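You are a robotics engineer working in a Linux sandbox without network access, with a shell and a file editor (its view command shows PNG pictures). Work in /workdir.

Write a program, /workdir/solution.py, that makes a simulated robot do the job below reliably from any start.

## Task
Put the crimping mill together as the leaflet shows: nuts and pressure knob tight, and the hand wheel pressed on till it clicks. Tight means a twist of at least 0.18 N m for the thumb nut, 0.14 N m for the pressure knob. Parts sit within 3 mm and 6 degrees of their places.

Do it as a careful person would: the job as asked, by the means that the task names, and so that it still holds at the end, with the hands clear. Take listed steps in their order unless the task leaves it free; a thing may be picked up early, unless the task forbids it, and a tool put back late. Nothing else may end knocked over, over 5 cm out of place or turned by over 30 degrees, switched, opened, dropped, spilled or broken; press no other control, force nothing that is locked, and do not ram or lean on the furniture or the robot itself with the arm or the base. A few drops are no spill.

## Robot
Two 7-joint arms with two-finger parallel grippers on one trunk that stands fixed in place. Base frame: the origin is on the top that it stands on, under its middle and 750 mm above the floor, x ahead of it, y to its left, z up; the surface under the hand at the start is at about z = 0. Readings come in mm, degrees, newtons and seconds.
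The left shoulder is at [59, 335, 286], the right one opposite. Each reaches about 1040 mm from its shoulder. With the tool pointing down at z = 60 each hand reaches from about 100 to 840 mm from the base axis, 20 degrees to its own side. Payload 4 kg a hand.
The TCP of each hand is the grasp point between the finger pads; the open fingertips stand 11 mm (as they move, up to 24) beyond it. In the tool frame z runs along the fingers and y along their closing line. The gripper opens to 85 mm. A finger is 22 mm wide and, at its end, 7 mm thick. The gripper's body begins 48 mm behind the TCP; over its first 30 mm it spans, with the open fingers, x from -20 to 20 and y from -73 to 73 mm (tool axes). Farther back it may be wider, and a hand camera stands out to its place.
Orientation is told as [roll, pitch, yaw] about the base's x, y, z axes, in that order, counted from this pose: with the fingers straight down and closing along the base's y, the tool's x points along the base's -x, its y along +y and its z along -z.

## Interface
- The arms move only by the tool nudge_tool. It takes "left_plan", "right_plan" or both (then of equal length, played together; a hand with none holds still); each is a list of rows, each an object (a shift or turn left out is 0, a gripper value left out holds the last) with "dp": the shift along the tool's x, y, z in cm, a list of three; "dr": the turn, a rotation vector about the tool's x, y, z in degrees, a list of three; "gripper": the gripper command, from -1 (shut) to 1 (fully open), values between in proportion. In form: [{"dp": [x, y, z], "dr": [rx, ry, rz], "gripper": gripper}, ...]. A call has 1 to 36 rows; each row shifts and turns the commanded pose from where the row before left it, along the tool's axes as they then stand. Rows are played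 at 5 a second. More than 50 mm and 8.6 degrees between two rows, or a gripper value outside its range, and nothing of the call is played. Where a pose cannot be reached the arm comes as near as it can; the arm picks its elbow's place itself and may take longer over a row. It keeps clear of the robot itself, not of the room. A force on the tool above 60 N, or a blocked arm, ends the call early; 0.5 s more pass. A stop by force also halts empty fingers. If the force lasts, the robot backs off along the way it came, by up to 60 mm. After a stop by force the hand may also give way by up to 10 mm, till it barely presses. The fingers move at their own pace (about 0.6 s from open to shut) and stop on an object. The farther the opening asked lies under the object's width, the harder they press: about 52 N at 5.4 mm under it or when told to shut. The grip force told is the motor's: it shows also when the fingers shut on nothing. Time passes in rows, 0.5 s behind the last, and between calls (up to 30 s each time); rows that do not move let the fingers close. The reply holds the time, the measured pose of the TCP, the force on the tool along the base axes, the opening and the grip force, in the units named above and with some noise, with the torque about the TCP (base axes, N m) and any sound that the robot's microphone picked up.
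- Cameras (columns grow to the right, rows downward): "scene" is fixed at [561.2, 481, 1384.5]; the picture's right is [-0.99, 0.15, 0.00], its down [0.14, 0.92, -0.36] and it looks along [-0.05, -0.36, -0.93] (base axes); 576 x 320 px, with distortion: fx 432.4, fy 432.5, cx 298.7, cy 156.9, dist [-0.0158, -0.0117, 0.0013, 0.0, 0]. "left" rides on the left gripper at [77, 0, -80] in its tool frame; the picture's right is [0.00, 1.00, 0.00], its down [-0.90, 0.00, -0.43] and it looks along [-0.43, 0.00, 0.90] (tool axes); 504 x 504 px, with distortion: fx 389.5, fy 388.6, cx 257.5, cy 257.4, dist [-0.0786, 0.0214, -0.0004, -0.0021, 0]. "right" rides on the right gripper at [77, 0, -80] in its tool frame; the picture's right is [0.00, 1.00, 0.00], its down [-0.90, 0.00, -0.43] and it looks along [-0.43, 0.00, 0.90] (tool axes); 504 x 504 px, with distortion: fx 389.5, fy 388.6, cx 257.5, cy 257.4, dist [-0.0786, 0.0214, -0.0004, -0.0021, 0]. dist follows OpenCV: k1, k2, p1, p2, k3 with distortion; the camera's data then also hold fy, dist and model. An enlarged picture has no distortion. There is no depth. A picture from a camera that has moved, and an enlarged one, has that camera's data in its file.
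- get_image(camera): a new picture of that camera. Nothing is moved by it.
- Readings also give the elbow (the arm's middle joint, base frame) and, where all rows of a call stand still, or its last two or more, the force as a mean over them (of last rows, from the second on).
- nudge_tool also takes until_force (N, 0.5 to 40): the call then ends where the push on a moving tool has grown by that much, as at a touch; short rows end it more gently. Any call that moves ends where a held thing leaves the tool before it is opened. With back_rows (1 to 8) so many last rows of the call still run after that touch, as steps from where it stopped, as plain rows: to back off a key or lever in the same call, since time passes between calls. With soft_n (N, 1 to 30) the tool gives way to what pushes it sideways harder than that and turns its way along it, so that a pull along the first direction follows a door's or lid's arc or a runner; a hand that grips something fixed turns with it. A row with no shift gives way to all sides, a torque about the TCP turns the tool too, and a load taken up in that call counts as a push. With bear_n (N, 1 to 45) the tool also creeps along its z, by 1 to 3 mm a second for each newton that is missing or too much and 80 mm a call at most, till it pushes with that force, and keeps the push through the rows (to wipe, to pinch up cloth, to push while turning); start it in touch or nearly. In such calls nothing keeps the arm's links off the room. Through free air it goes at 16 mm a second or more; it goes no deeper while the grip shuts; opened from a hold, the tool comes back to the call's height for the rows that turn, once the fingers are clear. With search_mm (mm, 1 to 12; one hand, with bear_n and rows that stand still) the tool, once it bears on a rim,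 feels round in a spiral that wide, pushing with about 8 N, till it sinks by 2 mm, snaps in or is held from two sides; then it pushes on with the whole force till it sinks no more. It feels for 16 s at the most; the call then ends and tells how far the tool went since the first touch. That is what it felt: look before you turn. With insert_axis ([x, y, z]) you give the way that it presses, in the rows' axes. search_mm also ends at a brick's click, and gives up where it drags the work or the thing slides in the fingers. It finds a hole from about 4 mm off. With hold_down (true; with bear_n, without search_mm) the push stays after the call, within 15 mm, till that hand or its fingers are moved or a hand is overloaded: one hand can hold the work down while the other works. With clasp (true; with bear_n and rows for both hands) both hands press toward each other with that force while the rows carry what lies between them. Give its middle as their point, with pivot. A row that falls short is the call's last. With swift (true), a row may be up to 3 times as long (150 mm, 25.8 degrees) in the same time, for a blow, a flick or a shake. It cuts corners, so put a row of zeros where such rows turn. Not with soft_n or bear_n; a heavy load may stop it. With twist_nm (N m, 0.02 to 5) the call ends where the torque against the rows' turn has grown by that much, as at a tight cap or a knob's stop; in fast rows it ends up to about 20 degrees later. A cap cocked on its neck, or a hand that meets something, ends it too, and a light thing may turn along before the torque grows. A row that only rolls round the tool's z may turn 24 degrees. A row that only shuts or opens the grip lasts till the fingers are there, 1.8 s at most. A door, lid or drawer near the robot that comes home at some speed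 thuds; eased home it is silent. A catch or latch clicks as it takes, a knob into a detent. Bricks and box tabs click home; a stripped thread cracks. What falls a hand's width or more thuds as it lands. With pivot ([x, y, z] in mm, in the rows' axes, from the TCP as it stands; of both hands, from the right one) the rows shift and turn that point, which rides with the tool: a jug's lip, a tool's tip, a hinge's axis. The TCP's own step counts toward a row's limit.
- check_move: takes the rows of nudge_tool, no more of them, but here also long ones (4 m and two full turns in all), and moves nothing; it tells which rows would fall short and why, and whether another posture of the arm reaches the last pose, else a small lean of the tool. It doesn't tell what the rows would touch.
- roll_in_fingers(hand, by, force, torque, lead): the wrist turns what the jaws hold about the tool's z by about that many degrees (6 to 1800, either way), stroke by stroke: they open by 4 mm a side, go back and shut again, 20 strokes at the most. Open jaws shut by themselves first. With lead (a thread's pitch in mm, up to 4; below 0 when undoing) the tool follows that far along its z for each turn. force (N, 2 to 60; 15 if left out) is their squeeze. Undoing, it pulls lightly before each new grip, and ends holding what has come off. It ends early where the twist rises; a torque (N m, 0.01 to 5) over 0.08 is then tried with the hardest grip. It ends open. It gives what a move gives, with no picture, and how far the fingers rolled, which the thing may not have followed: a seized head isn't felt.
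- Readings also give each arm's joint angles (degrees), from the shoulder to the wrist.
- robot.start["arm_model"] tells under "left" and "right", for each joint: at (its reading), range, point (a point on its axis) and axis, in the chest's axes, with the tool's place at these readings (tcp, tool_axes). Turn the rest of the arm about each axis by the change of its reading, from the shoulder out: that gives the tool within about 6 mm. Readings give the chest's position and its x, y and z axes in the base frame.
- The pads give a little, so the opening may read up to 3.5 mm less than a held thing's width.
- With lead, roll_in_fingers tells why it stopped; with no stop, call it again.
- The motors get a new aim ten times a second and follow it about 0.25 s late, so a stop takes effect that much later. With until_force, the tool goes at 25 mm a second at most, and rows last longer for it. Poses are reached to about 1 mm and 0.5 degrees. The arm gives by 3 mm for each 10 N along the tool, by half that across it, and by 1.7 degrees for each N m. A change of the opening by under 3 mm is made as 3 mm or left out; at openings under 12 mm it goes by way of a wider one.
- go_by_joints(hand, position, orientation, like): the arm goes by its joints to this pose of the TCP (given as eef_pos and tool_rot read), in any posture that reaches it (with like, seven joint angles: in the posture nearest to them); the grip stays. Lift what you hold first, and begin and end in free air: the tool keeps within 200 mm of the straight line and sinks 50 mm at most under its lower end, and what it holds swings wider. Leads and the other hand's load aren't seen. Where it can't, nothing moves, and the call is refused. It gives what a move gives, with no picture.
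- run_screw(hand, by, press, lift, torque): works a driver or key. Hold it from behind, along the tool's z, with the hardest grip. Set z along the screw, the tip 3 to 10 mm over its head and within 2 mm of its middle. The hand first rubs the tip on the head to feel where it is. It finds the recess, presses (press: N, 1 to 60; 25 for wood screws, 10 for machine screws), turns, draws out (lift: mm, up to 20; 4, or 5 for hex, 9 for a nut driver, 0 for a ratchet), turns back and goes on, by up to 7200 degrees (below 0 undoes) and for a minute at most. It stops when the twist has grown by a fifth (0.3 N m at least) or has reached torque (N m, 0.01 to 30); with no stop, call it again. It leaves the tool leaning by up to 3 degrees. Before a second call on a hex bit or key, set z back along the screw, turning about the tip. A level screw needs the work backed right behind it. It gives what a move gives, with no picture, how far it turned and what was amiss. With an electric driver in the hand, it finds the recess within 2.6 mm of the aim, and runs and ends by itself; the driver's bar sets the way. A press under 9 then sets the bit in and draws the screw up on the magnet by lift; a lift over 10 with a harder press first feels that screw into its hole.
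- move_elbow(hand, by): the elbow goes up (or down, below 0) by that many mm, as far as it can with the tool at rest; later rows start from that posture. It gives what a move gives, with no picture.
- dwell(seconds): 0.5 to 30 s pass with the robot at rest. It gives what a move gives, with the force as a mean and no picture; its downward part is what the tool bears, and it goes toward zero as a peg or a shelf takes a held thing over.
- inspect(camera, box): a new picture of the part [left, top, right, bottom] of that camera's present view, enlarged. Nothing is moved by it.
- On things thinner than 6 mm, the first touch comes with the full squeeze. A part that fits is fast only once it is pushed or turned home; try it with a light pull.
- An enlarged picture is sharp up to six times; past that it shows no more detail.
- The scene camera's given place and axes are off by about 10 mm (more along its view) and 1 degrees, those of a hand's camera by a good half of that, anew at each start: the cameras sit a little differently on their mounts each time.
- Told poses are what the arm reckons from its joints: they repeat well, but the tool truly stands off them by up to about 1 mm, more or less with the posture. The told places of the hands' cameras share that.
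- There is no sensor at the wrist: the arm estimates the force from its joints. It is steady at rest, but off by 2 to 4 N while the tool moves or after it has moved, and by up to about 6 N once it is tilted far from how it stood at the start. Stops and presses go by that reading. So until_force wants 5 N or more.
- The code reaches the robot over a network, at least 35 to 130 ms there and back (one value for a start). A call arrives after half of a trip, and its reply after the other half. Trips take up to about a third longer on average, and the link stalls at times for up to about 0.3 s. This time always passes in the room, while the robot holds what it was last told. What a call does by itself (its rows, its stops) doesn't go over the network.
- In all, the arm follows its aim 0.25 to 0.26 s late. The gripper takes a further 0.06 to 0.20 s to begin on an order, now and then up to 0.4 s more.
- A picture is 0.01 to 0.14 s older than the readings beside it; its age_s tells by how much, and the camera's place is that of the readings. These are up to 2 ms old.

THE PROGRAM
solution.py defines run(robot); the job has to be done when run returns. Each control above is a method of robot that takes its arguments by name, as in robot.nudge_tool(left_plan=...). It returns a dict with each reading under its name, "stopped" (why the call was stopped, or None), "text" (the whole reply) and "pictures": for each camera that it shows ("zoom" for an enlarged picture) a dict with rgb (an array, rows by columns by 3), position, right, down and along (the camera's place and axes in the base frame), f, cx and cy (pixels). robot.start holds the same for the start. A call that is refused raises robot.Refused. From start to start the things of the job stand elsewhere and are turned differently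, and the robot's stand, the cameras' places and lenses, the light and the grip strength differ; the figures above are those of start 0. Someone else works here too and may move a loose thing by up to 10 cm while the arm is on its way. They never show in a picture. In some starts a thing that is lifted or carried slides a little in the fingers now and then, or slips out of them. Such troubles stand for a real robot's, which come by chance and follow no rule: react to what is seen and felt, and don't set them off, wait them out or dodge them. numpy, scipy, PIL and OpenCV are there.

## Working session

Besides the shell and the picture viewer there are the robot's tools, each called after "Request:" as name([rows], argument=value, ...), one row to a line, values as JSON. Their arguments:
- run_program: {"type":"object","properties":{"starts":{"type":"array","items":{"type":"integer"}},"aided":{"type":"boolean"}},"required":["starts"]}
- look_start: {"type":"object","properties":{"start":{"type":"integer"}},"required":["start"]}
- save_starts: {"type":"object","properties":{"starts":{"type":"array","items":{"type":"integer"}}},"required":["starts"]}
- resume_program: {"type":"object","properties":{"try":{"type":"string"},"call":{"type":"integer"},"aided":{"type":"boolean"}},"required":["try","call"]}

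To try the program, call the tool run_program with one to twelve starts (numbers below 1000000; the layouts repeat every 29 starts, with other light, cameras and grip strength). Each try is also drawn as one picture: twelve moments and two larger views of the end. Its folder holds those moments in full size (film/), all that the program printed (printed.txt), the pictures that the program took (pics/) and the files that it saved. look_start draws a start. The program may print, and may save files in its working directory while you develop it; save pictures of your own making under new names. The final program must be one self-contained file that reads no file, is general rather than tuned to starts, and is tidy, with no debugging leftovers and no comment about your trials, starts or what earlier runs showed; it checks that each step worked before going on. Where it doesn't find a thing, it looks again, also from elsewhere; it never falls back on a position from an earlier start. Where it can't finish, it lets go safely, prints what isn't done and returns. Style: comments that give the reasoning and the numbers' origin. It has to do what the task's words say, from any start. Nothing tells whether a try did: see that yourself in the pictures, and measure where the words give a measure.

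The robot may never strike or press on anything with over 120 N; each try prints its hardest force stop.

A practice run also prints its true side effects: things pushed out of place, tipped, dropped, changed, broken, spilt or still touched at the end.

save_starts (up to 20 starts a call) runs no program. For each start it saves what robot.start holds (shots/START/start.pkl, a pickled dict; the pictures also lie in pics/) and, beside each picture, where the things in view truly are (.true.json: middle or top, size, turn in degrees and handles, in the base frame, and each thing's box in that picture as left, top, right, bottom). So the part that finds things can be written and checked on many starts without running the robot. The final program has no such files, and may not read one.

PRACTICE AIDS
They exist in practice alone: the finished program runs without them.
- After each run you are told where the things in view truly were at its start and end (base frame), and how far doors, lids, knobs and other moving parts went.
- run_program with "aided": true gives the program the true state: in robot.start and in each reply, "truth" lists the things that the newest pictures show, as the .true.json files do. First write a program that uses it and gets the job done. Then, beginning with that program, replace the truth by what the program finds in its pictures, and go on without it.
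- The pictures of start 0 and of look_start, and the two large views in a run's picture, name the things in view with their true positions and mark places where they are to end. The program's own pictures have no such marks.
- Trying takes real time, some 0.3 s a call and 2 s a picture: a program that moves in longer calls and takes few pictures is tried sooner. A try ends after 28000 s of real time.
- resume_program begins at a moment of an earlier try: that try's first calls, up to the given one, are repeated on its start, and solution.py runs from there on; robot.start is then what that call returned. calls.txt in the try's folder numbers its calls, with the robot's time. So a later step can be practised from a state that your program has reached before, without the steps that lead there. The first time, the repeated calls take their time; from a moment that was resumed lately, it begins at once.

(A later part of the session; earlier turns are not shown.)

Request:
run_program(starts=[170,172,173,148,171,152,162,194])

```text
start 170: the program ran to its end; ended at 1551 s after 658 calls; force stops 0; side effects: none; picture: runs/035_start170/film.png
truly, at the start (base frame, mm): mill frame middle [493.0, -50.0, 55.0], turned -39.0 degrees; low bearing middle [557.0, -217.0, 11.0], turned -46.0 degrees; low bearing middle [602.0, -211.0, 11.0], turned 179.0 degrees; middle bearing middle [563.0, -289.0, 19.0], turned 133.0 degrees; middle bearing middle [495.0, -262.0, 19.0], turned 120.0 degrees; top bearing middle [588.0, -360.0, 14.0], turned 85.0 degrees; top bearing middle [512.0, -384.0, 14.0], turned 125.0 degrees; lower roller middle [433.0, -301.0, 25.0], turned 180.0 degrees; upper roller middle [366.0, -312.0, 25.0], turned 180.0 degrees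; pressure bar middle [447.0, 199.0, 18.0], turned 87.0 degrees; top yoke middle [372.0, 203.0, 18.0], turned 87.0 degrees; feed table middle [546.0, 344.0, 23.0], turned -98.0 degrees; delivery table middle [589.0, 186.0, 25.0], turned 87.0 degrees; paper guide middle [657.0, -456.0, 4.0], turned -7.0 degrees; paper guide middle [489.0, -497.0, 10.0], turned 50.0 degrees; thumb nut middle [463.0, 408.0, 8.0], turned 27.0 degrees
truly, at the end (base frame, mm): mill frame middle [493.0, -50.0, 55.0], turned -39.0 degrees; lower roller middle [491.0, -48.0, 34.0], turned -129.0 degrees; upper roller middle [498.0, -54.0, 61.0], turned 51.0 degrees; pressure bar middle [493.0, -50.0, 84.0], turned -39.0 degrees; top yoke middle [493.0, -50.0, 94.0], turned -39.0 degrees; feed table middle [526.0, -9.0, 26.0], turned 141.0 degrees; delivery table middle [460.0, -90.0, 26.0], turned 141.0 degrees; paper guide middle [547.0, -22.0, 51.0], turned -39.0 degrees; paper guide middle [509.0, 8.0, 51.0], turned 141.0 degrees; thumb nut middle [527.0, -103.0, 105.0], turned 86.0 degrees; thumb nut middle [459.0, 4.0, 105.0], turned 52.0 degrees; pressure knob middle [493.0, -50.0, 106.0], turned -40.0 degrees; hand wheel middle [422.0, 9.0, 34.0], turned 51.0 degrees
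[187] Trying again: the fingers met something on their way down to the paper guide.
[204] Trying again: the fingers met something on their way down to the paper guide.
[224] Trying again: the fingers met something on their way down to the paper guide.
[658] missing [] 1551.0 2710

start 172: the program ran to its end; ended at 1844 s after 772 calls; force stops 0; side effects: none; picture: runs/035_start172/film.png
truly, at the start (base frame, mm): mill frame middle [409.0, -66.0, 55.0], turned -146.0 degrees; low bearing middle [652.0, -109.0, 11.0], turned 65.0 degrees; low bearing middle [787.0, -172.0, 11.0], turned -69.0 degrees; middle bearing middle [681.0, -82.0, 19.0], turned 50.0 degrees; middle bearing middle [594.0, -127.0, 19.0], turned 31.0 degrees; top bearing middle [744.0, -191.0, 14.0], turned 121.0 degrees; top bearing middle [702.0, -240.0, 14.0], turned 47.0 degrees; lower roller middle [589.0, -227.0, 25.0], turned -136.0 degrees; upper roller middle [549.0, -282.0, 25.0], turned -136.0 degrees; pressure bar middle [243.0, 116.0, 18.0], turned 135.0 degrees; top yoke middle [190.0, 63.0, 18.0], turned 135.0 degrees; feed table middle [300.0, 140.0, 25.0], turned 136.0 degrees; delivery table middle [277.0, 311.0, 23.0], turned -142.0 degrees; paper guide middle [811.0, -313.0, 10.0], turned -112.0 degrees; paper guide middle [697.0, -148.0, 15.0], turned -41.0 degrees; thumb nut middle [322.0, 228.0, 13.0], turned 53.0 degrees
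truly, at the end (base frame, mm): mill frame middle [409.0, -66.0, 55.0], turned -146.0 degrees; low bearing middle [359.0, -99.0, 28.0], turned -146.0 degrees; low bearing middle [459.0, -33.0, 28.0], turned -146.0 degrees; middle bearing middle [459.0, -33.0, 48.0], turned -146.0 degrees; middle bearing middle [359.0, -100.0, 48.0], turned 34.0 degrees; top bearing middle [359.0, -99.0, 71.0], turned -146.0 degrees; top bearing middle [459.0, -33.0, 71.0], turned -146.0 degrees; lower roller middle [411.0, -65.0, 34.0], turned 123.0 degrees; upper roller middle [404.0, -70.0, 61.0], turned 124.0 degrees; pressure bar middle [410.0, -66.0, 84.0], turned 34.0 degrees; top yoke middle [409.0, -66.0, 94.0], turned -146.0 degrees; feed table middle [438.0, -109.0, 26.0], turned 34.0 degrees; delivery table middle [380.0, -23.0, 26.0], turned 34.0 degrees; paper guide middle [460.0, -98.0, 51.0], turned 34.0 degrees; paper guide middle [420.0, -124.0, 51.0], turned -147.0 degrees; thumb nut middle [470.0, -49.0, 105.0], turned -157.0 degrees
[472] Trying again: the thumb nut isn't seen where it lay.
[537] Trying again: the thumb nut isn't seen where it lay.
[772] missing [] 1843.8 3212

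start 173: the program ran to its end; ended at 1506 s after 643 calls; force stops 0; side effects: none; picture: runs/035_start173/film.png
truly, at the start (base frame, mm): mill frame middle [490.0, -128.0, 55.0], turned 176.0 degrees; low bearing middle [595.0, -300.0, 11.0], turned 10.0 degrees; low bearing middle [544.0, -284.0, 11.0], turned -148.0 degrees; middle bearing middle [700.0, -367.0, 14.0], turned -6.0 degrees; middle bearing middle [623.0, -264.0, 19.0], turned 17.0 degrees; top bearing middle [694.0, -268.0, 9.0], turned 20.0 degrees; top bearing middle [541.0, -452.0, 14.0], turned 33.0 degrees; lower roller middle [476.0, -352.0, 25.0], turned -178.0 degrees; upper roller middle [410.0, -365.0, 25.0], turned -178.0 degrees; pressure bar middle [504.0, 160.0, 18.0], turned 90.0 degrees; top yoke middle [429.0, 160.0, 18.0], turned 90.0 degrees; feed table middle [578.0, 198.0, 25.0], turned 91.0 degrees; delivery table middle [647.0, 155.0, 25.0], turned 90.0 degrees; paper guide middle [582.0, -438.0, 15.0], turned 162.0 degrees; paper guide middle [642.0, -354.0, 15.0], turned -152.0 degrees; thumb nut middle [679.0, 329.0, 14.0], turned 124.0 degrees
truly, at the end (base frame, mm): mill frame middle [490.0, -128.0, 55.0], turned 176.0 degrees; low bearing middle [430.0, -124.0, 28.0], turned 176.0 degrees; middle bearing middle [430.0, -124.0, 48.0], turned -4.0 degrees; top bearing middle [430.0, -124.0, 71.0], turned 176.0 degrees; lower roller middle [487.0, -129.0, 34.0], turned -94.0 degrees; upper roller middle [496.0, -129.0, 61.0], turned -94.0 degrees; pressure bar middle [491.0, -128.0, 84.0], turned -4.0 degrees; top yoke middle [490.0, -128.0, 94.0], turned -4.0 degrees; feed table middle [494.0, -77.0, 26.0], turned 176.0 degrees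; delivery table middle [486.0, -180.0, 26.0], turned 176.0 degrees; paper guide middle [518.0, -76.0, 51.0], turned 175.0 degrees; paper guide middle [470.0, -72.0, 51.0], turned -4.0 degrees; thumb nut middle [432.0, -104.0, 105.0], turned 38.0 degrees; thumb nut middle [548.0, -153.0, 105.0], turned 176.0 degrees; pressure knob middle [490.0, -128.0, 106.0], turned 179.0 degrees; hand wheel middle [398.0, -122.0, 34.0], turned 86.0 degrees
[599] Trying again: the hand wheel doesn't click.
[643] missing [] 1505.7 2752

start 148: the program ran to its end; ended at 1968 s after 825 calls; force stops 0; side effects: none; picture: runs/035_start148/film.png
truly, at the start (base frame, mm): mill frame middle [544.0, -120.0, 55.0], turned -112.0 degrees; low bearing middle [591.0, -352.0, 11.0], turned -83.0 degrees; low bearing middle [677.0, -401.0, 11.0], turned 3.0 degrees; middle bearing middle [374.0, -333.0, 14.0], turned -102.0 degrees; middle bearing middle [640.0, -351.0, 19.0], turned -86.0 degrees; top bearing middle [648.0, -520.0, 14.0], turned -4.0 degrees; top bearing middle [568.0, -435.0, 14.0], turned 99.0 degrees; lower roller middle [496.0, -372.0, 25.0], turned 168.0 degrees; upper roller middle [428.0, -369.0, 25.0], turned 168.0 degrees; pressure bar middle [490.0, 147.0, 18.0], turned 89.0 degrees; top yoke middle [415.0, 149.0, 18.0], turned 89.0 degrees; feed table middle [565.0, 141.0, 25.0], turned 89.0 degrees; delivery table middle [633.0, 140.0, 25.0], turned 89.0 degrees; paper guide middle [697.0, -446.0, 10.0], turned -31.0 degrees; paper guide middle [471.0, -267.0, 15.0], turned -165.0 degrees; thumb nut middle [625.0, 302.0, 13.0], turned -153.0 degrees
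truly, at the end (base frame, mm): mill frame middle [544.0, -120.0, 55.0], turned -112.0 degrees; middle bearing middle [567.0, -64.0, 48.0], turned 67.0 degrees; top bearing middle [567.0, -64.0, 71.0], turned 68.0 degrees; lower roller middle [545.0, -117.0, 34.0], turned 158.0 degrees; upper roller middle [542.0, -126.0, 61.0], turned 157.0 degrees; pressure bar middle [544.0, -120.0, 84.0], turned 68.0 degrees; top yoke middle [545.0, -120.0, 94.0], turned 68.0 degrees; feed table middle [592.0, -139.0, 26.0], turned 68.0 degrees; delivery table middle [496.0, -100.0, 26.0], turned 68.0 degrees; paper guide middle [603.0, -118.0, 51.0], turned -112.0 degrees; paper guide middle [585.0, -163.0, 51.0], turned -112.0 degrees; thumb nut middle [503.0, -168.0, 105.0], turned 108.0 degrees; thumb nut middle [585.0, -72.0, 105.0], turned 49.0 degrees; pressure knob middle [545.0, -120.0, 106.0], turned 57.0 degrees; hand wheel middle [579.0, -34.0, 34.0], turned 158.0 degrees; roller tray middle [534.0, -405.0, 15.0], turned 78.0 degrees
[599] Trying again: the thumb nut has left the fingers.
[688] Trying again: the pressure knob isn't seen where it lay.
[714] Trying again: the fingers met something on their way down to the pressure knob.
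[825] missing [] 1967.9 3872

start 171: the program ran to its end; ended at 1555 s after 643 calls; force stops 0; side effects: none; picture: runs/035_start171/film.png
truly, at the start (base frame, mm): mill frame middle [437.0, -33.0, 55.0], turned 46.0 degrees; low bearing middle [673.0, -254.0, 11.0], turned -167.0 degrees; low bearing middle [627.0, -238.0, 11.0], turned -130.0 degrees; middle bearing middle [627.0, -163.0, 19.0], turned -74.0 degrees; middle bearing middle [505.0, -215.0, 14.0], turned 134.0 degrees; top bearing middle [782.0, -220.0, 14.0], turned 120.0 degrees; top bearing middle [686.0, -162.0, 14.0], turned 41.0 degrees; lower roller middle [626.0, -310.0, 25.0], turned -129.0 degrees; upper roller middle [592.0, -369.0, 25.0], turned -129.0 degrees; pressure bar middle [238.0, 96.0, 18.0], turned 133.0 degrees; top yoke middle [183.0, 45.0, 18.0], turned 133.0 degrees; feed table middle [297.0, 143.0, 25.0], turned 133.0 degrees; delivery table middle [347.0, 189.0, 25.0], turned 133.0 degrees; paper guide middle [682.0, -76.0, 4.0], turned 73.0 degrees; paper guide middle [796.0, -334.0, 10.0], turned -39.0 degrees; thumb nut middle [22.0, 175.0, 8.0], turned 38.0 degrees
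truly, at the end (base frame, mm): mill frame middle [437.0, -33.0, 55.0], turned 46.0 degrees; low bearing middle [395.0, -77.0, 28.0], turned -134.0 degrees; middle bearing middle [478.0, 11.0, 48.0], turned -134.0 degrees; middle bearing middle [395.0, -77.0, 48.0], turned 46.0 degrees; top bearing middle [395.0, -76.0, 71.0], turned 46.0 degrees; lower roller middle [435.0, -35.0, 34.0], turned 136.0 degrees; upper roller middle [441.0, -28.0, 61.0], turned -44.0 degrees; pressure bar middle [437.0, -33.0, 84.0], turned -134.0 degrees; top yoke middle [437.0, -33.0, 94.0], turned 46.0 degrees; feed table middle [399.0, 2.0, 26.0], turned -134.0 degrees; delivery table middle [474.0, -69.0, 26.0], turned 46.0 degrees; paper guide middle [414.0, 22.0, 51.0], turned -134.0 degrees; paper guide middle [381.0, -13.0, 51.0], turned 46.0 degrees; thumb nut middle [493.0, -4.0, 105.0], turned 107.0 degrees; thumb nut middle [381.0, -63.0, 105.0], turned 159.0 degrees; pressure knob middle [437.0, -33.0, 106.0], turned 90.0 degrees
[643] missing [] 1555.0 2771

start 152: the program ran to its end; ended at 1052 s after 437 calls; force stops 0; side effects: none; picture: runs/035_start152/film.png
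truly, at the start (base frame, mm): mill frame middle [432.0, 0.0, 55.0], turned 58.0 degrees; low bearing middle [625.0, -53.0, 11.0], turned -158.0 degrees; low bearing middle [601.0, -110.0, 11.0], turned -166.0 degrees; middle bearing middle [831.0, -134.0, 19.0], turned -126.0 degrees; middle bearing middle [690.0, -117.0, 19.0], turned -103.0 degrees; top bearing middle [789.0, -110.0, 14.0], turned -30.0 degrees; top bearing middle [705.0, -170.0, 14.0], turned 148.0 degrees; lower roller middle [610.0, -198.0, 25.0], turned -127.0 degrees; upper roller middle [579.0, -258.0, 25.0], turned -127.0 degrees; pressure bar middle [257.0, 181.0, 18.0], turned 135.0 degrees; top yoke middle [204.0, 127.0, 18.0], turned 135.0 degrees; feed table middle [313.0, 230.0, 25.0], turned 135.0 degrees; delivery table middle [256.0, 374.0, 25.0], turned -49.0 degrees; paper guide middle [649.0, -153.0, 15.0], turned 83.0 degrees; paper guide middle [760.0, -205.0, 16.0], turned 143.0 degrees; thumb nut middle [229.0, 270.0, 13.0], turned 125.0 degrees
truly, at the end (base frame, mm): mill frame middle [432.0, 0.0, 55.0], turned 58.0 degrees; low bearing middle [625.0, -53.0, 11.0], turned -158.0 degrees; low bearing middle [601.0, -110.0, 11.0], turned -166.0 degrees; middle bearing middle [831.0, -134.0, 19.0], turned -126.0 degrees; middle bearing middle [690.0, -117.0, 19.0], turned -103.0 degrees; top bearing middle [789.0, -110.0, 14.0], turned -30.0 degrees; top bearing middle [705.0, -170.0, 14.0], turned 148.0 degrees; lower roller middle [610.0, -198.0, 25.0], turned -127.0 degrees; upper roller middle [579.0, -258.0, 25.0], turned -127.0 degrees; pressure bar middle [257.0, 181.0, 18.0], turned 135.0 degrees; top yoke middle [204.0, 127.0, 18.0], turned 135.0 degrees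; feed table middle [313.0, 230.0, 25.0], turned 135.0 degrees; delivery table middle [256.0, 374.0, 25.0], turned -49.0 degrees; paper guide middle [649.0, -153.0, 15.0], turned 83.0 degrees; paper guide middle [760.0, -205.0, 16.0], turned 143.0 degrees; thumb nut middle [229.0, 270.0, 13.0], turned 125.0 degrees
[25] Trying again: the left camera shows the frame in only 0 pictures.
[70] Trying again: the left camera shows the frame in only 0 pictures.
[122] Trying again: the left camera shows the frame in only 0 pictures.
[173] Trying again: the left camera shows the frame in only 0 pictures.
[224] Trying again: the left camera shows the frame in only 0 pictures.
[277] Trying again: the left camera shows the frame in only 0 pictures.
[328] Trying again: the left camera shows the frame in only 0 pictures.
[379] Trying again: the left camera shows the frame in only 0 pictures.
[430] Stopped: the left camera shows the frame in only 0 pictures
[437] missing ['feed table', 'delivery table', 'paper guide', 'paper guide', 'low bearing', 'low bearing', 'lower roller', 'middle bearing', 'middle bearing', 'upper roller', 'top bear 1051.9 1047

start 162: the program ran to its end; ended at 1910 s after 846 calls; force stops 0; side effects: none; picture: runs/035_start162/film.png
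truly, at the start (base frame, mm): mill frame middle [382.0, -23.0, 55.0], turned 131.0 degrees; low bearing middle [552.0, -97.0, 6.0], turned -45.0 degrees; low bearing middle [625.0, -88.0, 11.0], turned 171.0 degrees; middle bearing middle [724.0, -96.0, 19.0], turned 130.0 degrees; middle bearing middle [671.0, -149.0, 19.0], turned 140.0 degrees; top bearing middle [736.0, -183.0, 14.0], turned -17.0 degrees; top bearing middle [753.0, -34.0, 9.0], turned 19.0 degrees; lower roller middle [615.0, -206.0, 25.0], turned -135.0 degrees; upper roller middle [576.0, -261.0, 25.0], turned -135.0 degrees; pressure bar middle [264.0, 183.0, 18.0], turned 137.0 degrees; top yoke middle [213.0, 128.0, 18.0], turned 137.0 degrees; feed table middle [290.0, 235.0, 25.0], turned 142.0 degrees; delivery table middle [364.0, 285.0, 25.0], turned 137.0 degrees; paper guide middle [831.0, -199.0, 16.0], turned 0.0 degrees; paper guide middle [734.0, -238.0, 15.0], turned -48.0 degrees; thumb nut middle [258.0, 422.0, 13.0], turned 152.0 degrees
truly, at the end (base frame, mm): mill frame middle [382.0, -22.0, 55.0], turned 131.0 degrees; low bearing middle [342.0, 23.0, 28.0], turned -49.0 degrees; low bearing middle [421.0, -68.0, 28.0], turned 131.0 degrees; middle bearing middle [342.0, 23.0, 48.0], turned 131.0 degrees; top bearing middle [342.0, 23.0, 71.0], turned 131.0 degrees; top bearing middle [421.0, -68.0, 71.0], turned -49.0 degrees; lower roller middle [380.0, -21.0, 34.0], turned -139.0 degrees; upper roller middle [386.0, -27.0, 61.0], turned -139.0 degrees; pressure bar middle [381.0, -23.0, 84.0], turned -49.0 degrees; top yoke middle [382.0, -23.0, 94.0], turned 131.0 degrees; feed table middle [421.0, 11.0, 26.0], turned 131.0 degrees; delivery table middle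 [342.0, -57.0, 26.0], turned 131.0 degrees; paper guide middle [408.0, 32.0, 51.0], turned 130.0 degrees; paper guide middle [439.0, -5.0, 51.0], turned -50.0 degrees; thumb nut middle [358.0, 36.0, 105.0], turned 142.0 degrees; thumb nut middle [405.0, -81.0, 105.0], turned 174.0 degrees
[133] Trying again: the delivery table isn't seen where it lay.
[221] Trying again: the paper guide isn't seen in the fingers as it was taken.
[639] Trying again: the left hand stays 120 mm and 55 degrees short of its goal.
[846] missing [] 1909.8 3193

start 194: the program ran to its end; ended at 1834 s after 790 calls; force stops 0; side effects: none; picture: runs/035_start194/film.png
truly, at the start (base frame, mm): mill frame middle [533.0, -31.0, 55.0], turned 148.0 degrees; low bearing middle [705.0, -277.0, 11.0], turned 157.0 degrees; low bearing middle [636.0, -216.0, 11.0], turned -103.0 degrees; middle bearing middle [636.0, -153.0, 19.0], turned -94.0 degrees; middle bearing middle [773.0, -254.0, 19.0], turned 137.0 degrees; top bearing middle [719.0, -91.0, 9.0], turned 42.0 degrees; top bearing middle [704.0, -209.0, 14.0], turned -149.0 degrees; lower roller middle [620.0, -286.0, 25.0], turned -132.0 degrees; upper roller middle [584.0, -343.0, 25.0], turned -132.0 degrees; top yoke middle [184.0, 79.0, 18.0], turned 131.0 degrees; feed table middle [306.0, 150.0, 25.0], turned -38.0 degrees; delivery table middle [352.0, 218.0, 25.0], turned 131.0 degrees; paper guide middle [653.0, -52.0, 4.0], turned 144.0 degrees; paper guide middle [839.0, -314.0, 4.0], turned 167.0 degrees; thumb nut middle [267.0, 340.0, 13.0], turned -93.0 degrees; thumb nut middle [58.0, 65.0, 8.0], turned -3.0 degrees
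truly, at the end (base frame, mm): mill frame middle [533.0, -31.0, 55.0], turned 148.0 degrees; low bearing middle [481.0, 1.0, 28.0], turned -32.0 degrees; middle bearing middle [482.0, 1.0, 48.0], turned -32.0 degrees; top bearing middle [482.0, 2.0, 71.0], turned -32.0 degrees; lower roller middle [529.0, -28.0, 34.0], turned 58.0 degrees; upper roller middle [538.0, -34.0, 61.0], turned -122.0 degrees; top yoke middle [532.0, -30.0, 94.0], turned 148.0 degrees; feed table middle [560.0, 14.0, 26.0], turned 148.0 degrees; delivery table middle [505.0, -74.0, 26.0], turned -32.0 degrees; paper guide middle [542.0, 29.0, 51.0], turned 148.0 degrees; paper guide middle [582.0, 3.0, 51.0], turned -32.0 degrees; thumb nut middle [493.0, 18.0, 105.0], turned -175.0 degrees; thumb nut middle [573.0, -80.0, 105.0], turned 48.0 degrees; pressure knob middle [532.0, -30.0, 106.0], turned 50.0 degrees; hand wheel middle [453.0, 20.0, 34.0], turned -122.0 degrees
[254] Trying again: go_by_joints was refused: it found no way there; nothing moved.
[348] Trying again: the lower roller has left the fingers.
[367] Trying again: the lower roller can be neither gripped nor dragged free.
[488] Trying again: the top bearing has left the fingers.
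[789] missing [] 1833.6 3022
```

```bash
cd /workdir/dev; sed -n 1,235p m6_room.py
```

```text
# ---------------------------------------------------------------- what is known of the room
SURE = 0.57     # the merit from which a part counts as seen; what merely looks like one stays below that
LEVEL = [np.eye(4)]
ON_TABLE = (10, 10, 0.3, 0.1, 0.1, 5)       # the spread of a tray's pose: it is free only to slide and turn
# What lies in and round each tray. The first two lie on the fixtures in the tray's +y half.
CONTENTS = {ROLLER_TRAY: (UPPER, LOWER, GUIDE, LOW, TOP, MIDDLE), YOKE_TRAY: (YOKE, BAR, DELIVERY, FEED, WHEEL, KNOB, NUT)}
MILL_FLOORS = (BASE_TOP, TABLE_TOP, YOKE_TOP)       # the level faces of the mill, on which a part could come to lie


class Room:
    """The two hands and all that they have seen."""

    def __init__(self, robot):
        self.link = Link(robot)
        self.hands = [Hand(self.link, side) for side in ("left", "right")]
        self.stand, self.frame, self.leaflet = Thing(STAND, np.eye(4)), None, None
        self.trays, self.parts = [], []

    def standing(self, *without):
        """All things whose place is known and that no hand holds, but for these."""
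        held = [hand.load for hand in self.hands]
        return [thing for thing in (self.stand, self.frame, self.leaflet, *self.trays, *self.parts)
                if thing and not thing.lost and thing not in held and thing not in without]

    def fitted(self):
        return [thing for thing in self.parts if thing.seat is not None]

    def loose(self, kind):
        return [thing for thing in self.parts if thing.kind is kind and thing.seat is None and not thing.lost]

    def lost(self, kind):
        return [thing for thing in self.parts if thing.kind is kind and thing.lost]

    def missing(self, kind):
        return len(kind.seats) - sum(thing.kind is kind and not thing.lost for thing in self.parts)

    def relief(self, *without):
        return Relief(self.standing(*without), 0.0 if self.leaflet else TALLEST)

    def around(self, thing, pose=None, without=()):
        """The shapes and poses of what stands near enough to hide some of a thing."""
        middle = carry(thing.pose if pose is None else pose, thing.kind.middle)
        near = [(other.kind.shape, other.pose) for other in self.standing(thing, *without)
                if np.linalg.norm(other.middle - middle) < other.kind.radius + thing.kind.radius + 30]
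        return near + [(hand.load.kind.shape, hand.pose @ hand.load_pose) for hand in self.hands
                       if hand.load and hand.load is not thing]

    def floor_at(self, point):
        """The height of the level face under a point."""
        if (np.abs(carry(inverse(self.frame.pose), point)[:2]) < BASE_HALF).all():
            return max((floor for floor in MILL_FLOORS if floor < point[2]), default=BASE_TOP)
        return TRAY_FLOOR * any((np.abs(carry(inverse(tray.pose), point)[:2]) < TRAY_HALF).all() for tray in self.trays)

    def grounded(self, kind, pose):
        """The pose with the part right on the floor, if it is within 3 mm of that: heights are what is seen least well."""
        points = carry(pose, kind.shape.skin)
        feet = points[points[:, 2] < points[:, 2].min() + 0.5]
        gap = feet[:, 2].min() - self.floor_at(feet.mean(0) + 3 * EZ)
        return shift(0, 0, -gap * (abs(gap) < 3)) @ pose

    def mill(self):
        """The frame with all that has been fitted to it, as one kind of thing."""
        if not self.fitted():
            return FRAME
        shape = Shape(rough=0.4)
        shape.include(FRAME.shape, np.eye(4))
        for thing in self.fitted():
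            shape.include(thing.kind.shape, thing.seat)
        shape.skin = FRAME.shape.skin       # so that the frame's colour is expected on the frame alone
        return Kind("mill", shape, FRAME.colour, HALF_TURN[:1])

    def move_frame(self, pose):
        self.frame.pose = pose
        for thing in self.fitted():
            thing.pose = pose @ thing.seat

    # -------- where the hands go
    def other(self, hand):
        return self.hands[1 - self.hands.index(hand)]

    def hand_for(self, point):
        return min(self.hands, key=lambda hand: np.linalg.norm(hand.shoulder - point))

    def make_way_for(self, hand):
        idle = self.other(hand)
        if apart(idle.pose, idle.rest)[0] > 20:
            idle.go_home(self.relief())
        # An arm whose wrist has passed through straight, or over the shoulder, would soon come to its joints' ends.
        joints = hand.reading("joint angles")
        if (joints[5] < 0 or abs(joints[0]) > 130) and not hand.load:
            hand.go_home(self.relief())

    def viewpoints(self, hand, point, distances):
        """Poses of the tool, within easy reach, that have the point in the middle of the picture: (poses, costs)."""
        poses = np.array([shift(point - carry(pose @ NOMINAL_MOUNT, distance * EZ)) @ pose
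                          for distance in distances for pose in pointing_down(15, 30)])
        costs, relief, outline = hand.strain(poses), self.relief(), hand.outline()[::3]
        usable = [n for n in np.flatnonzero(costs < 2) if relief.lift(carry(poses[n], outline), 12) < -15]
        return poses[usable], costs[usable]

    def go_over(self, hand, point, distance, sight=-EZ, unlike=None):
        """Aims the camera at a point, as nearly along the sight as the arm allows, but from beside an unlike view."""
        self.make_way_for(hand)
        poses, costs = self.viewpoints(hand, point, (distance, distance + 50))
        if not len(poses):
            raise Trouble(f"the {hand.side} camera can't be aimed at {np.round(point)}")
        sights = (poses @ NOMINAL_MOUNT)[:, :3, 2]
        costs = costs + 12 * (1 - sights @ unit(sight)) + 0.004 * apart_in_turn(hand.pose, poses)
        if unlike:
            costs += 8 * np.maximum(0.45 - np.linalg.norm(sights - unlike.camera[:3, 2], axis=1), 0)
        hand.travel(poses[costs.argmin()], self.relief())

    def views_over(self, place, distance=420):
        """Two sharp views of a place on the table, 25 degrees apart. From 420 mm they show all within 250 mm of it."""
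        hand = self.hand_for(place)
        self.go_over(hand, place, distance)
        first = hand.panorama()
        self.go_over(hand, place, distance, unlike=first)
        return [first, hand.panorama()]

    # -------- the frame, and the cameras by it
    def likely_frame_places(self):
        if self.frame:
            yield self.frame.pose[:3, 3]
        for hand in self.hands:
            hand.go_home(self.relief())
        picture = self.link.call("get_image", camera="scene")["pictures"]["scene"]
        scene = View(picture["rgb"], picture["f"], (picture["cx"], picture["cy"]),
                     upright(picture["down"], picture["along"], picture["position"]))
        # The frame has to stand where both hands reach it.
        yield from (pose[:3, 3] for _, pose in search(scene, self.mill(), LEVEL, (500, 0), 400, 3))
        yield from np.array(list(itertools.product((550, 350), (0, -220, 220), (0,))), float)

    def find_frame(self):
        for place in self.likely_frame_places():
            hand = next((hand for hand in self.hands if hand.load), self.hand_for(place))
            self.go_over(hand, place, 420)
            views = [hand.look()]
            if self.frame and self.sight_frame(views):
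                return
            fit = recognise(views, self.mill(), LEVEL, place, 130, (10, 10, 10, 2, 2, 10))
            if fit.support > 0.4:
                self.frame = self.frame or Thing(FRAME, fit.pose)
                # The frame is the same when turned by half, but the parts on it keep their sides.
                before = self.frame.pose
                either = [levelled(fit.pose) @ twin for twin in FRAME.twins]
                self.move_frame(min(either, key=lambda pose: apart(pose, before)[1]))
                if self.sight_frame(views):
                    return
                self.move_frame(before)
        raise Trouble("the frame isn't seen anywhere")

    def sight_frame(self, views):
        """Takes the frame's pose afresh from these pictures; False if they show that it isn't where it stood."""
        def match(shape, others):
            return settle(shape, self.frame.pose, views, 4, (3, 3, 1, 0.1, 0.1, 2), others, levelled(self.frame.pose), 0.6)

        fit = match(FRAME.shape, self.around(self.frame))
        # Where little of the frame shows, its parts have to bear it out. They have play, so they give a rougher pose.
        if self.fitted() and (fit.count < 100 or fit.support <= 0.5):
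            whole = match(self.mill().shape, self.around(self.frame, without=self.fitted()))
            fit = fit if min(fit.support, whole.support) > 0.5 and apart(fit.pose, whole.pose)[0] < 4 else whole
        if fit.support > 0.5:
            self.move_frame(fit.pose)
        return fit.support > 0.5 or fit.count < 40

    def calibrate(self, hand, distance, count):
        """Finds how the camera truly sits on the hand: seen from all sides, the frame must stand at one place."""
        self.make_way_for(hand)
        poses, costs = self.viewpoints(hand, self.frame.middle, (distance,))
        steep = (poses @ NOMINAL_MOUNT)[:, 2, 2] < -0.65
        poses, costs, chosen = poses[steep], costs[steep], []
        if len(poses) < count:
            raise Trouble(f"the {hand.side} camera can't be brought over the frame")
        for _ in range(count):      # each one as unlike the others as can be, in its turn and in its tilt
            unlike = [0.15 * apart_in_turn(pose, poses) + 57 * np.linalg.norm(poses[:, 2, :3] - pose[2, :3], axis=1)
                      for pose in chosen]
            chosen.append(poses[np.argmax(np.min(unlike, axis=0, initial=90) - 8 * costs)])
        views = []
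        for goal in sorted(chosen, key=lambda pose: hand.outward * -wrist_roll(pose, hand.forearms(wrist_of(pose)))):
            hand.travel(goal, self.relief())
            views.append(hand.look(self.frame.middle, 270))
        for reach in (40, 10, 5):
            self.fit_mount(hand, views, reach)

    def fit_mount(self, hand, views, reach):
        """Brings the camera's mount and the frame's pose into line with views that are off by reach mm at most."""
        known = self.frame.pose
        heights = [shift(0, 0, known[2, 3] + z * reach / 3) for z in (-1, 0, 1)]
        fits = [recognise([view], FRAME, heights, known[:3, 3], reach, (10, 10, 10, 2, 2, 3),
                          lambda pose: apart(pose, known)[1] < 25) for view in views]
        good = [(view, fit) for view, fit in zip(views, fits) if fit.support > max(0.4, 0.7 * max(f.support for f in fits))]
        if len(good) < 3:
            raise Trouble(f"the {hand.side} camera shows the frame in only {len(good)} pictures")
        # Beside what the picture leaves open, the arm's told pose is off by about 0.3 mm and 0.1 degrees.
        weights = [np.linalg.cholesky(np.linalg.inv(np.linalg.inv(fit.information) + np.diag([0.09] * 3 + [0.01] * 3))).T
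                   for _, fit in good]
        sights = [(view.told, inverse(view.camera) @ fit.pose) for view, fit in good]

        def misses(x):
            mount, frame = small_move(x[:6]), known @ small_move(x[6:])
            each = [weight @ twist_of(inverse(frame) @ told @ mount @ seen) for weight, (told, seen) in zip(weights, sights)]
            # The frame stands level on the table; without that, its height would pass for the camera's.
            return np.concatenate([*each, x[:6] / (6, 6, 6, 0.6, 0.6, 0.6), frame[2, [0, 1, 3]] / (0.001, 0.001, 0.3)])

        found = least_squares(misses, np.r_[twist_of(hand.mount), np.zeros(6)], loss="soft_l1", f_scale=2).x
        hand.mount = small_move(found[:6])
        self.move_frame(levelled(known @ small_move(found[6:])))
        for view in views:
            view.camera = view.told @ hand.mount

    # -------- leaflet, trays and parts
    def find_leaflet(self, hand):
        """The leaflet is what the hands could knock over. It faces the frame, so it is sought from over the frame."""
        centre = self.frame.pose[:3, 3]
        for turned in (0, 55, -55, 110, -110, 180):
            way = turn(EZ, heading(-centre) + turned)[:3, 0]
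            point = centre + 280 * way + 120 * EZ
            for _ in range(3):
                views = self.stereo_views(hand, point, 0.4 * way - EZ)
                pose = leaflet_in(views) if views else None
                if pose is None:
                    break
                # Its ends are known only if all of it was in view.
                way, aimed, point = pose[:3, 1], point, carry(pose, LEAFLET.middle)
                if np.linalg.norm(point - aimed) < 70:
                    self.leaflet = Thing(LEAFLET, settle(LEAFLET.shape, pose, views, 8, (8, 3, 1, 0.2, 0.2, 1)).pose)
                    hand.leaflet = self.other(hand).leaflet = self.leaflet.pose
                    return
        raise Trouble("the leaflet isn't seen, so the hands can't go down safely")

    def stereo_views(self, hand, point, sight):
        """Two views of a point, from places 90 mm apart with the camera turned alike; none if it is out of reach."""
        if not len(self.viewpoints(hand, point, (520, 570))[0]):
            return []
```

```bash
cd /workdir/runs/035_start152; sed -E 's/real=[0-9.]+ //; s/F=\[[^]]*\] M=\[[^]]*\] //' log.txt | cut -c1-190 | head -60; ls | head -20; ls pics | head -30
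```

```text
      #1 t=7.9 nudge_ l n=36  p=[417.4, 574.5, 363.5] r=[-0.1, -0.1, -156.4] w=85.2 g=0.1  j=[-53, 19, -27, 76, 8, 88, 3]
      #2 t=9.2 nudge_ l n=3  p=[420.2, 595.5, 365.4] r=[0.0, 0.0, -144.1] w=85.2 g=0.1 
      #3 t=10.1 move_e l n=0 {'by': 300} p=[420.2, 595.5, 365.1] r=[0.0, 0.0, -144.1] w=85.2 g=0.1 ['left hand out of reach, approached as far as the arm can: row 1']
      #4 t=18.0 nudge_ r n=36  p=[422.0, -530.0, 353.3] r=[0.0, 0.1, 174.9] w=85.2 g=0.0  j=[-24, 14, 6, 82, -2, 84, 26]
      #5 t=19.8 nudge_ r n=6  p=[419.9, -594.7, 366.3] r=[0.0, 0.0, 143.7] w=85.2 g=0.0 
      #6 t=20.8 move_e r n=0 {'by': 300} p=[419.7, -594.8, 366.2] r=[0.0, 0.0, 143.8] w=85.2 g=0.0 ['right hand out of reach, approached as far as the arm can: row 1']
      #8 t=27.4 nudge_ l n=26  p=[141.0, 141.2, 310.2] r=[0.0, 29.9, -179.9] w=85.2 g=0.1  j=[-21, -65, -35, 123, -29, 83, -10]
      #9 t=31.7 move_e l n=0 {'by': 300} p=[141.1, 141.4, 310.8] r=[0.1, 29.8, -179.8] w=85.2 g=0.1 ['left hand out of reach, approached as far as the arm can: row 1']
   recognise frame 0.33 [186.22 121.43  -1.77]
      #11 t=33.7 nudge_ l n=3  p=[159.7, 105.9, 311.6] r=[0.1, 30.4, -179.8] w=85.2 g=0.0 
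   recognise frame 0.44 [220.89 142.43   0.2 ]
   frame False sup 0.40 n 755 moved [ 0.03  0.15 -0.01  0.01 -0.01 -0.01]
      #13 t=35.8 nudge_ l n=3  p=[141.0, 75.7, 311.3] r=[0.1, 30.4, -179.8] w=85.2 g=0.0 
   frame False sup 0.41 n 967 moved [-0.8   0.72 -0.57  1.73 -0.55  0.23]
   recognise frame 0.43 [222.07 141.22  -1.8 ]
   frame False sup 0.42 n 969 moved [ 0.34  0.05 -0.16 -0.    0.01 -0.  ]
      #15 t=40.1 nudge_ l n=13  p=[490.5, -0.1, 311.5] r=[-0.2, 30.3, 179.8] w=85.2 g=0.0  j=[31, 21, -26, 90, 40, 59, -73]
   frame True sup 0.00 n 0 moved [0. 0. 0. 0. 0. 0.]
      #17 t=46.8 nudge_ l n=29  p=[124.6, 141.6, 338.1] r=[-0.2, 0.2, -0.1] w=85.2 g=0.2  j=[29, -18, -27, 113, -8, 83, 126]
      #19 t=53.5 nudge_ l n=29  p=[383.6, 141.2, 303.0] r=[-0.1, -15.0, -179.9] w=85.2 g=0.0  j=[12, 21, -18, 84, -1, 89, -30]
      #21 t=59.1 nudge_ l n=24  p=[98.4, 153.0, 327.0] r=[-25.6, 16.5, 76.0] w=85.2 g=0.0  j=[50, -43, -24, 130, -3, 64, 29]
      #22 t=62.1 move_e l n=0 {'by': 300} p=[98.5, 153.1, 326.9] r=[-25.5, 16.5, 76.0] w=85.2 g=0.0 ['left hand out of reach, approached as far as the arm can: row 1']
      #24 t=66.0 nudge_ l n=15  p=[161.1, 141.2, 347.1] r=[-0.2, 29.7, -179.8] w=85.2 g=0.1  j=[76, -16, -20, 118, 25, 81, -101]
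!! Trying again: the left camera shows the frame in only 0 pictures.
      #26 t=69.6 nudge_ l n=1  p=[161.0, 141.3, 347.2] r=[-0.2, 29.7, -179.9] w=85.2 g=0.1 
      #27 t=70.4 nudge_ r n=1  p=[419.8, -594.8, 366.1] r=[0.0, 0.0, 143.8] w=85.2 g=0.0 
      #28 t=71.8 nudge_ l n=3  p=[161.7, 142.3, 312.0] r=[0.4, 30.3, 179.9] w=85.2 g=0.0 
   frame False sup 0.36 n 721 moved [ 4.59 -0.23  0.81  1.79 -0.57  0.4 ]
   recognise frame 0.39 [204.21 136.26 -14.85]
      #30 t=78.3 nudge_ l n=24  p=[421.6, 594.8, 365.1] r=[0.3, -0.1, -144.2] w=85.2 g=0.1  j=[100, -44, 85, 75, 46, 104, -38]
      #31 t=85.1 go_by_ l n=0 {'position': [420.0, 595.0, 365.7], 'orientation': [0, 0, np.float64(-144.00000000021606)], 'like': [-36, 20, 0, 85, 0, 75, 0]} p=[419.9, 595.0, 365.8] r=[-0.2,
      #32 t=86.0 move_e l n=0 {'by': 300} p=[419.8, 595.0, 365.6] r=[-0.2, 0.0, -143.8] w=85.2 g=0.0 ['left hand out of reach, approached as far as the arm can: row 1']
      #33 t=87.1 nudge_ r n=2  p=[419.7, -594.8, 366.1] r=[0.0, 0.0, 144.3] w=85.2 g=0.1 
      #34 t=88.0 move_e r n=0 {'by': 300} p=[419.7, -594.8, 366.1] r=[0.0, 0.0, 144.3] w=85.2 g=0.1 ['right hand out of reach, approached as far as the arm can: row 1']
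      #36 t=94.4 nudge_ l n=26  p=[138.9, 142.6, 311.7] r=[-0.1, 30.0, 179.6] w=85.2 g=0.2  j=[-4, -53, -44, 123, -18, 73, -33]
      #37 t=98.2 move_e l n=0 {'by': 300} p=[139.2, 142.8, 311.7] r=[0.3, 30.1, 179.8] w=85.2 g=0.0 ['left hand out of reach, approached as far as the arm can: row 1']
   frame False sup 0.33 n 855 moved [ 5.26  0.01  0.5   1.8  -0.52 -0.01]
   recognise frame 0.37 [217.53 145.96   3.24]
      #39 t=100.4 nudge_ l n=3  p=[159.4, 107.0, 311.1] r=[-0.3, 30.0, 179.8] w=85.2 g=0.1 
   frame False sup 0.37 n 753 moved [-0.05 -0.08  0.09  1.78 -0.56  0.42]
   recognise frame 0.40 [218.06 146.34   6.51]
      #41 t=102.3 nudge_ l n=3  p=[141.0, 69.6, 311.2] r=[-0.3, 30.0, 179.8] w=85.2 g=0.0 
   frame False sup 0.36 n 997 moved [-2.32 -0.35 -0.32  1.77 -0.57  0.21]
   recognise frame 0.27 [193.37 115.86   6.66]
      #43 t=106.5 nudge_ l n=13  p=[491.6, 1.7, 310.7] r=[0.0, 30.1, -179.9] w=85.2 g=0.1  j=[38, 20, -16, 91, 35, 56, -69]
   frame True sup 0.00 n 0 moved [0. 0. 0. 0. 0. 0.]
      #45 t=110.0 nudge_ l n=13  p=[160.7, 142.2, 312.9] r=[0.1, 29.8, -179.8] w=85.2 g=0.2  j=[57, -17, -34, 124, 22, 72, -98]
   frame False sup 0.41 n 716 moved [ 4.71 -0.16  0.45  1.81 -0.56 -0.24]
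   recognise frame 0.36 [204.27 136.4  -14.09]
      #47 t=116.2 nudge_ l n=23  p=[419.6, 593.9, 366.4] r=[-0.1, 0.0, -144.1] w=85.2 g=0.1  j=[100, -33, 103, 75, 33, 96, -27]
      #48 t=123.0 go_by_ l n=0 {'position': [420.0, 595.0, 365.7], 'orientation': [0, 0, np.float64(-144.00000000021606)], 'like': [-36, 20, 0, 85, 0, 75, 0]} p=[419.7, 594.7, 365.7] r=[-0.1
      #49 t=123.9 move_e l n=0 {'by': 300} p=[419.7, 594.6, 366.0] r=[-0.1, 0.2, -144.1] w=85.2 g=0.0 ['left hand out of reach, approached as far as the arm can: row 1']
      #50 t=125.0 nudge_ r n=2  p=[420.6, -595.8, 365.0] r=[0.0, 0.0, 143.8] w=85.2 g=0.1 
      #51 t=126.0 move_e r n=0 {'by': 300} p=[420.6, -595.8, 365.1] r=[0.0, 0.0, 143.8] w=85.2 g=0.1 ['right hand out of reach, approached as far as the arm can: row 1']
      #53 t=132.3 nudge_ l n=26  p=[141.1, 142.0, 312.9] r=[0.0, 29.9, -179.8] w=85.2 g=0.0  j=[-4, -52, -44, 123, -18, 73, -34]
      #54 t=136.8 move_e l n=0 {'by': 300} p=[141.2, 142.4, 312.8] r=[0.0, 29.8, -179.7] w=85.2 g=0.1 ['left hand out of reach, approached as far as the arm can: row 1']
   frame False sup 0.31 n 850 moved [ 4.26  0.34  0.52  1.78 -0.56  0.07]
   recognise frame 0.35 [217.51 145.36   1.23]
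      #56 t=138.9 nudge_ l n=3  p=[159.5, 106.2, 311.6] r=[0.1, 30.3, 179.7] w=85.2 g=0.0 
   frame False sup 0.38 n 754 moved [ 0.24  0.26  0.33  1.8  -0.55 -0.25]
calls.txt
film
film.png
log.txt
pics
printed.txt
s0012_frame.jpg
s0014_frame.jpg
s0016_frame.jpg
s0029_frame.jpg
s0038_frame.jpg
s0040_frame.jpg
s0042_frame.jpg
s0044_frame.jpg
s0046_frame.jpg
s0055_frame.jpg
s0057_frame.jpg
s0059_frame.jpg
s0061_frame.jpg
s0080_frame.jpg
000_left.json
000_left.png
000_right.json
000_right.png
000_scene.json
000_scene.png
009_scene.json
009_scene.png
013_zoom.json
013_zoom.png
016_zoom.json
016_zoom.png
018_zoom.json
018_zoom.png
021_zoom.json
021_zoom.png
024_zoom.json
024_zoom.png
027_zoom.json
027_zoom.png
031_zoom.json
031_zoom.png
034_zoom.json
034_zoom.png
039_zoom.json
039_zoom.png
047_scene.json
047_scene.png
051_zoom.json
051_zoom.png
```

```bash
cd /workdir/runs/035_start152; python3 - <<'E'
import cv2,numpy as np
a=cv2.resize(cv2.imread('pics/009_scene.png'),None,fx=1.5,fy=1.5)
b=cv2.resize(cv2.imread('s0012_frame.jpg'),(480,480))
cv2.imwrite('/tmp/v.png',np.hstack([a,b]))
E
sed -n 235,340p /workdir/dev/m6_room.py
```

```text
            return []
        self.go_over(hand, point, 520, sight)
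        first = hand.panorama()
        beside = np.array([shift(90 * turn(EZ, way)[:3, 0]) @ hand.aim for way in range(0, 360, 45)])
        hand.travel(beside[np.argmin(hand.strain(beside) + np.abs((beside - hand.aim)[:, :3, 3] @ sight) / 40)], self.relief())
        return [first, hand.panorama()]

    def find_trays(self):
        """Looks all round the frame, first to its two sides along the leaflet, and lists what lies in each tray."""
        for way in (0, 180, 315, 225, 270):
            place = self.frame.pose[:3, 3] + 300 * (self.leaflet.pose @ turn(EZ, way))[:3, 0]
            if len(self.trays) == 2 or any(np.linalg.norm(tray.middle - place) < 200 for tray in self.trays):
                continue
            hand = self.hand_for(place)
            self.go_over(hand, place, 420)
            fit = recognise([hand.look()], BARE_TRAY, LEVEL, place, 130, ON_TABLE)
            if fit.support > 0.4:
                views = self.views_over(fit.pose[:3, 3])
                fit = max(recognise(views, BARE_TRAY, LEVEL, fit.pose[:3, 3], 40, ON_TABLE),
                          settle(BARE_TRAY.shape, fit.pose, views, 10, ON_TABLE), key=lambda fit: fit.support)
                if fit.support > 0.6:
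                    self.list_contents(Thing(BARE_TRAY, levelled(fit.pose)), views)

    def list_contents(self, tray, views):
        """Tells by what lies on its fixtures which tray this is and how it is turned, and lists its parts."""
        self.trays.append(tray)
        expected = PARTS
        for rank, (kind, contents) in itertools.product((0, 1), CONTENTS.items()):
            found = kind not in [other.kind for other in self.trays] and self.pick_out(views, contents[rank], tray.middle)
            if found:
                tray.kind, expected = kind, contents
                tray.pose = tray.pose @ turn(EZ, 180 * (carry(inverse(tray.pose), found[0].middle)[1] < 0))
                break
        for kind in expected:
            self.pick_out(views, kind, tray.middle)
        # The rim has several edges side by side, 5 mm apart; the fixtures tell which is which.
        pose = settle(tray.kind.shape, tray.pose, views, 8, ON_TABLE, self.scenery(), enough=1).pose
        tray.pose = shift(0, 0, -pose[2, 3]) @ levelled(pose)

    def scenery(self):
        return [(thing.kind.shape, thing.pose) for thing in self.standing(*self.trays)]

    def pick_out(self, views, kind, centre):
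        """Adds the missing parts of a kind that the views show within 250 mm of the centre, and returns them."""
        if not self.missing(kind):
            return []
        others = self.scenery()
        places = likely_places(views, kind, [shift(0, 0, 3) @ rest for rest in kind.rests] + kind.stored, centre, 250, others)
        if np.linalg.norm((centre - self.frame.middle)[:2]) < 150:
            for floor in MILL_FLOORS:
                rests = [shift(0, 0, floor) @ rest for rest in kind.rests]
                places += likely_places(views, kind, rests, self.frame.middle, 90, others)[:2]
        return self.admit(kind, [read_part(views, kind, place, self.floor_at(place), others) for place in places])

    def admit(self, kind, readings):
        """Adds the missing parts for which these readings (merit, pose) are sure enough, and returns them."""
        found = []
        for score, pose in sorted((reading for reading in readings if reading[0] > SURE), key=lambda reading: -reading[0]):
            part = Thing(kind, pose)
            # Each time that a closer look has shown nothing at a place, it takes more to believe in a part there.
            doubt = 0.05 * sum(np.linalg.norm(part.middle - thing.middle) < 10 for thing in self.lost(kind))
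            if score > SURE + doubt and self.missing(kind) and all(
                    np.linalg.norm(part.middle - thing.middle) > min(kind.radius, thing.kind.radius, 20)
                    for thing in self.parts if not thing.lost):
                found.append(part)
                self.parts.append(part)
        return found

    def seek(self, kind):
        """Looks for missing parts of a kind: where one was last, in the trays, on the mill, and then farther out."""
        trays = [tray.middle for tray in sorted(self.trays, key=lambda tray: kind not in CONTENTS.get(tray.kind, ()))]
        last = [thing.middle * (1, 1, 0) for thing in self.lost(kind)[-1:]]
        centres = [*last, *trays[:1], self.frame.pose[:3, 3], *trays[1:]]
        for distance in (420, 300):
            ring = [centre + 0.6 * distance * turn(EZ, way)[:3, 0] for centre in centres for way in range(0, 360, 60)]
            looked = []
            for place in (*centres, *ring):
                if all(np.linalg.norm(place - other) > 0.3 * distance for other in looked) and len(
                        self.viewpoints(self.hand_for(place), place, (distance, distance + 50))[0]):
                    looked.append(place)
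                    views = self.views_over(place, distance)
                    for sought in (kind, *(other for other in PARTS if other is not kind)):
                        self.pick_out(views, sought, place)
                    if self.missing(kind) and any(np.linalg.norm(place - other) < 0.65 * distance for other in last):
                        self.admit(kind, [read_tumbled(views, kind, place, 120, self.scenery())])
                    if not self.missing(kind):
                        return
        raise Impasse(f"a {kind.name} isn't seen anywhere")

    def survey(self):
        self.find_frame()
        hand = self.hand_for(self.frame.middle)
        if not self.leaflet:
            self.calibrate(hand, 400, 4)
            self.find_leaflet(hand)
        for hand in (hand, self.other(hand)):
            self.calibrate(hand, 280, 6)
        self.find_trays()
```

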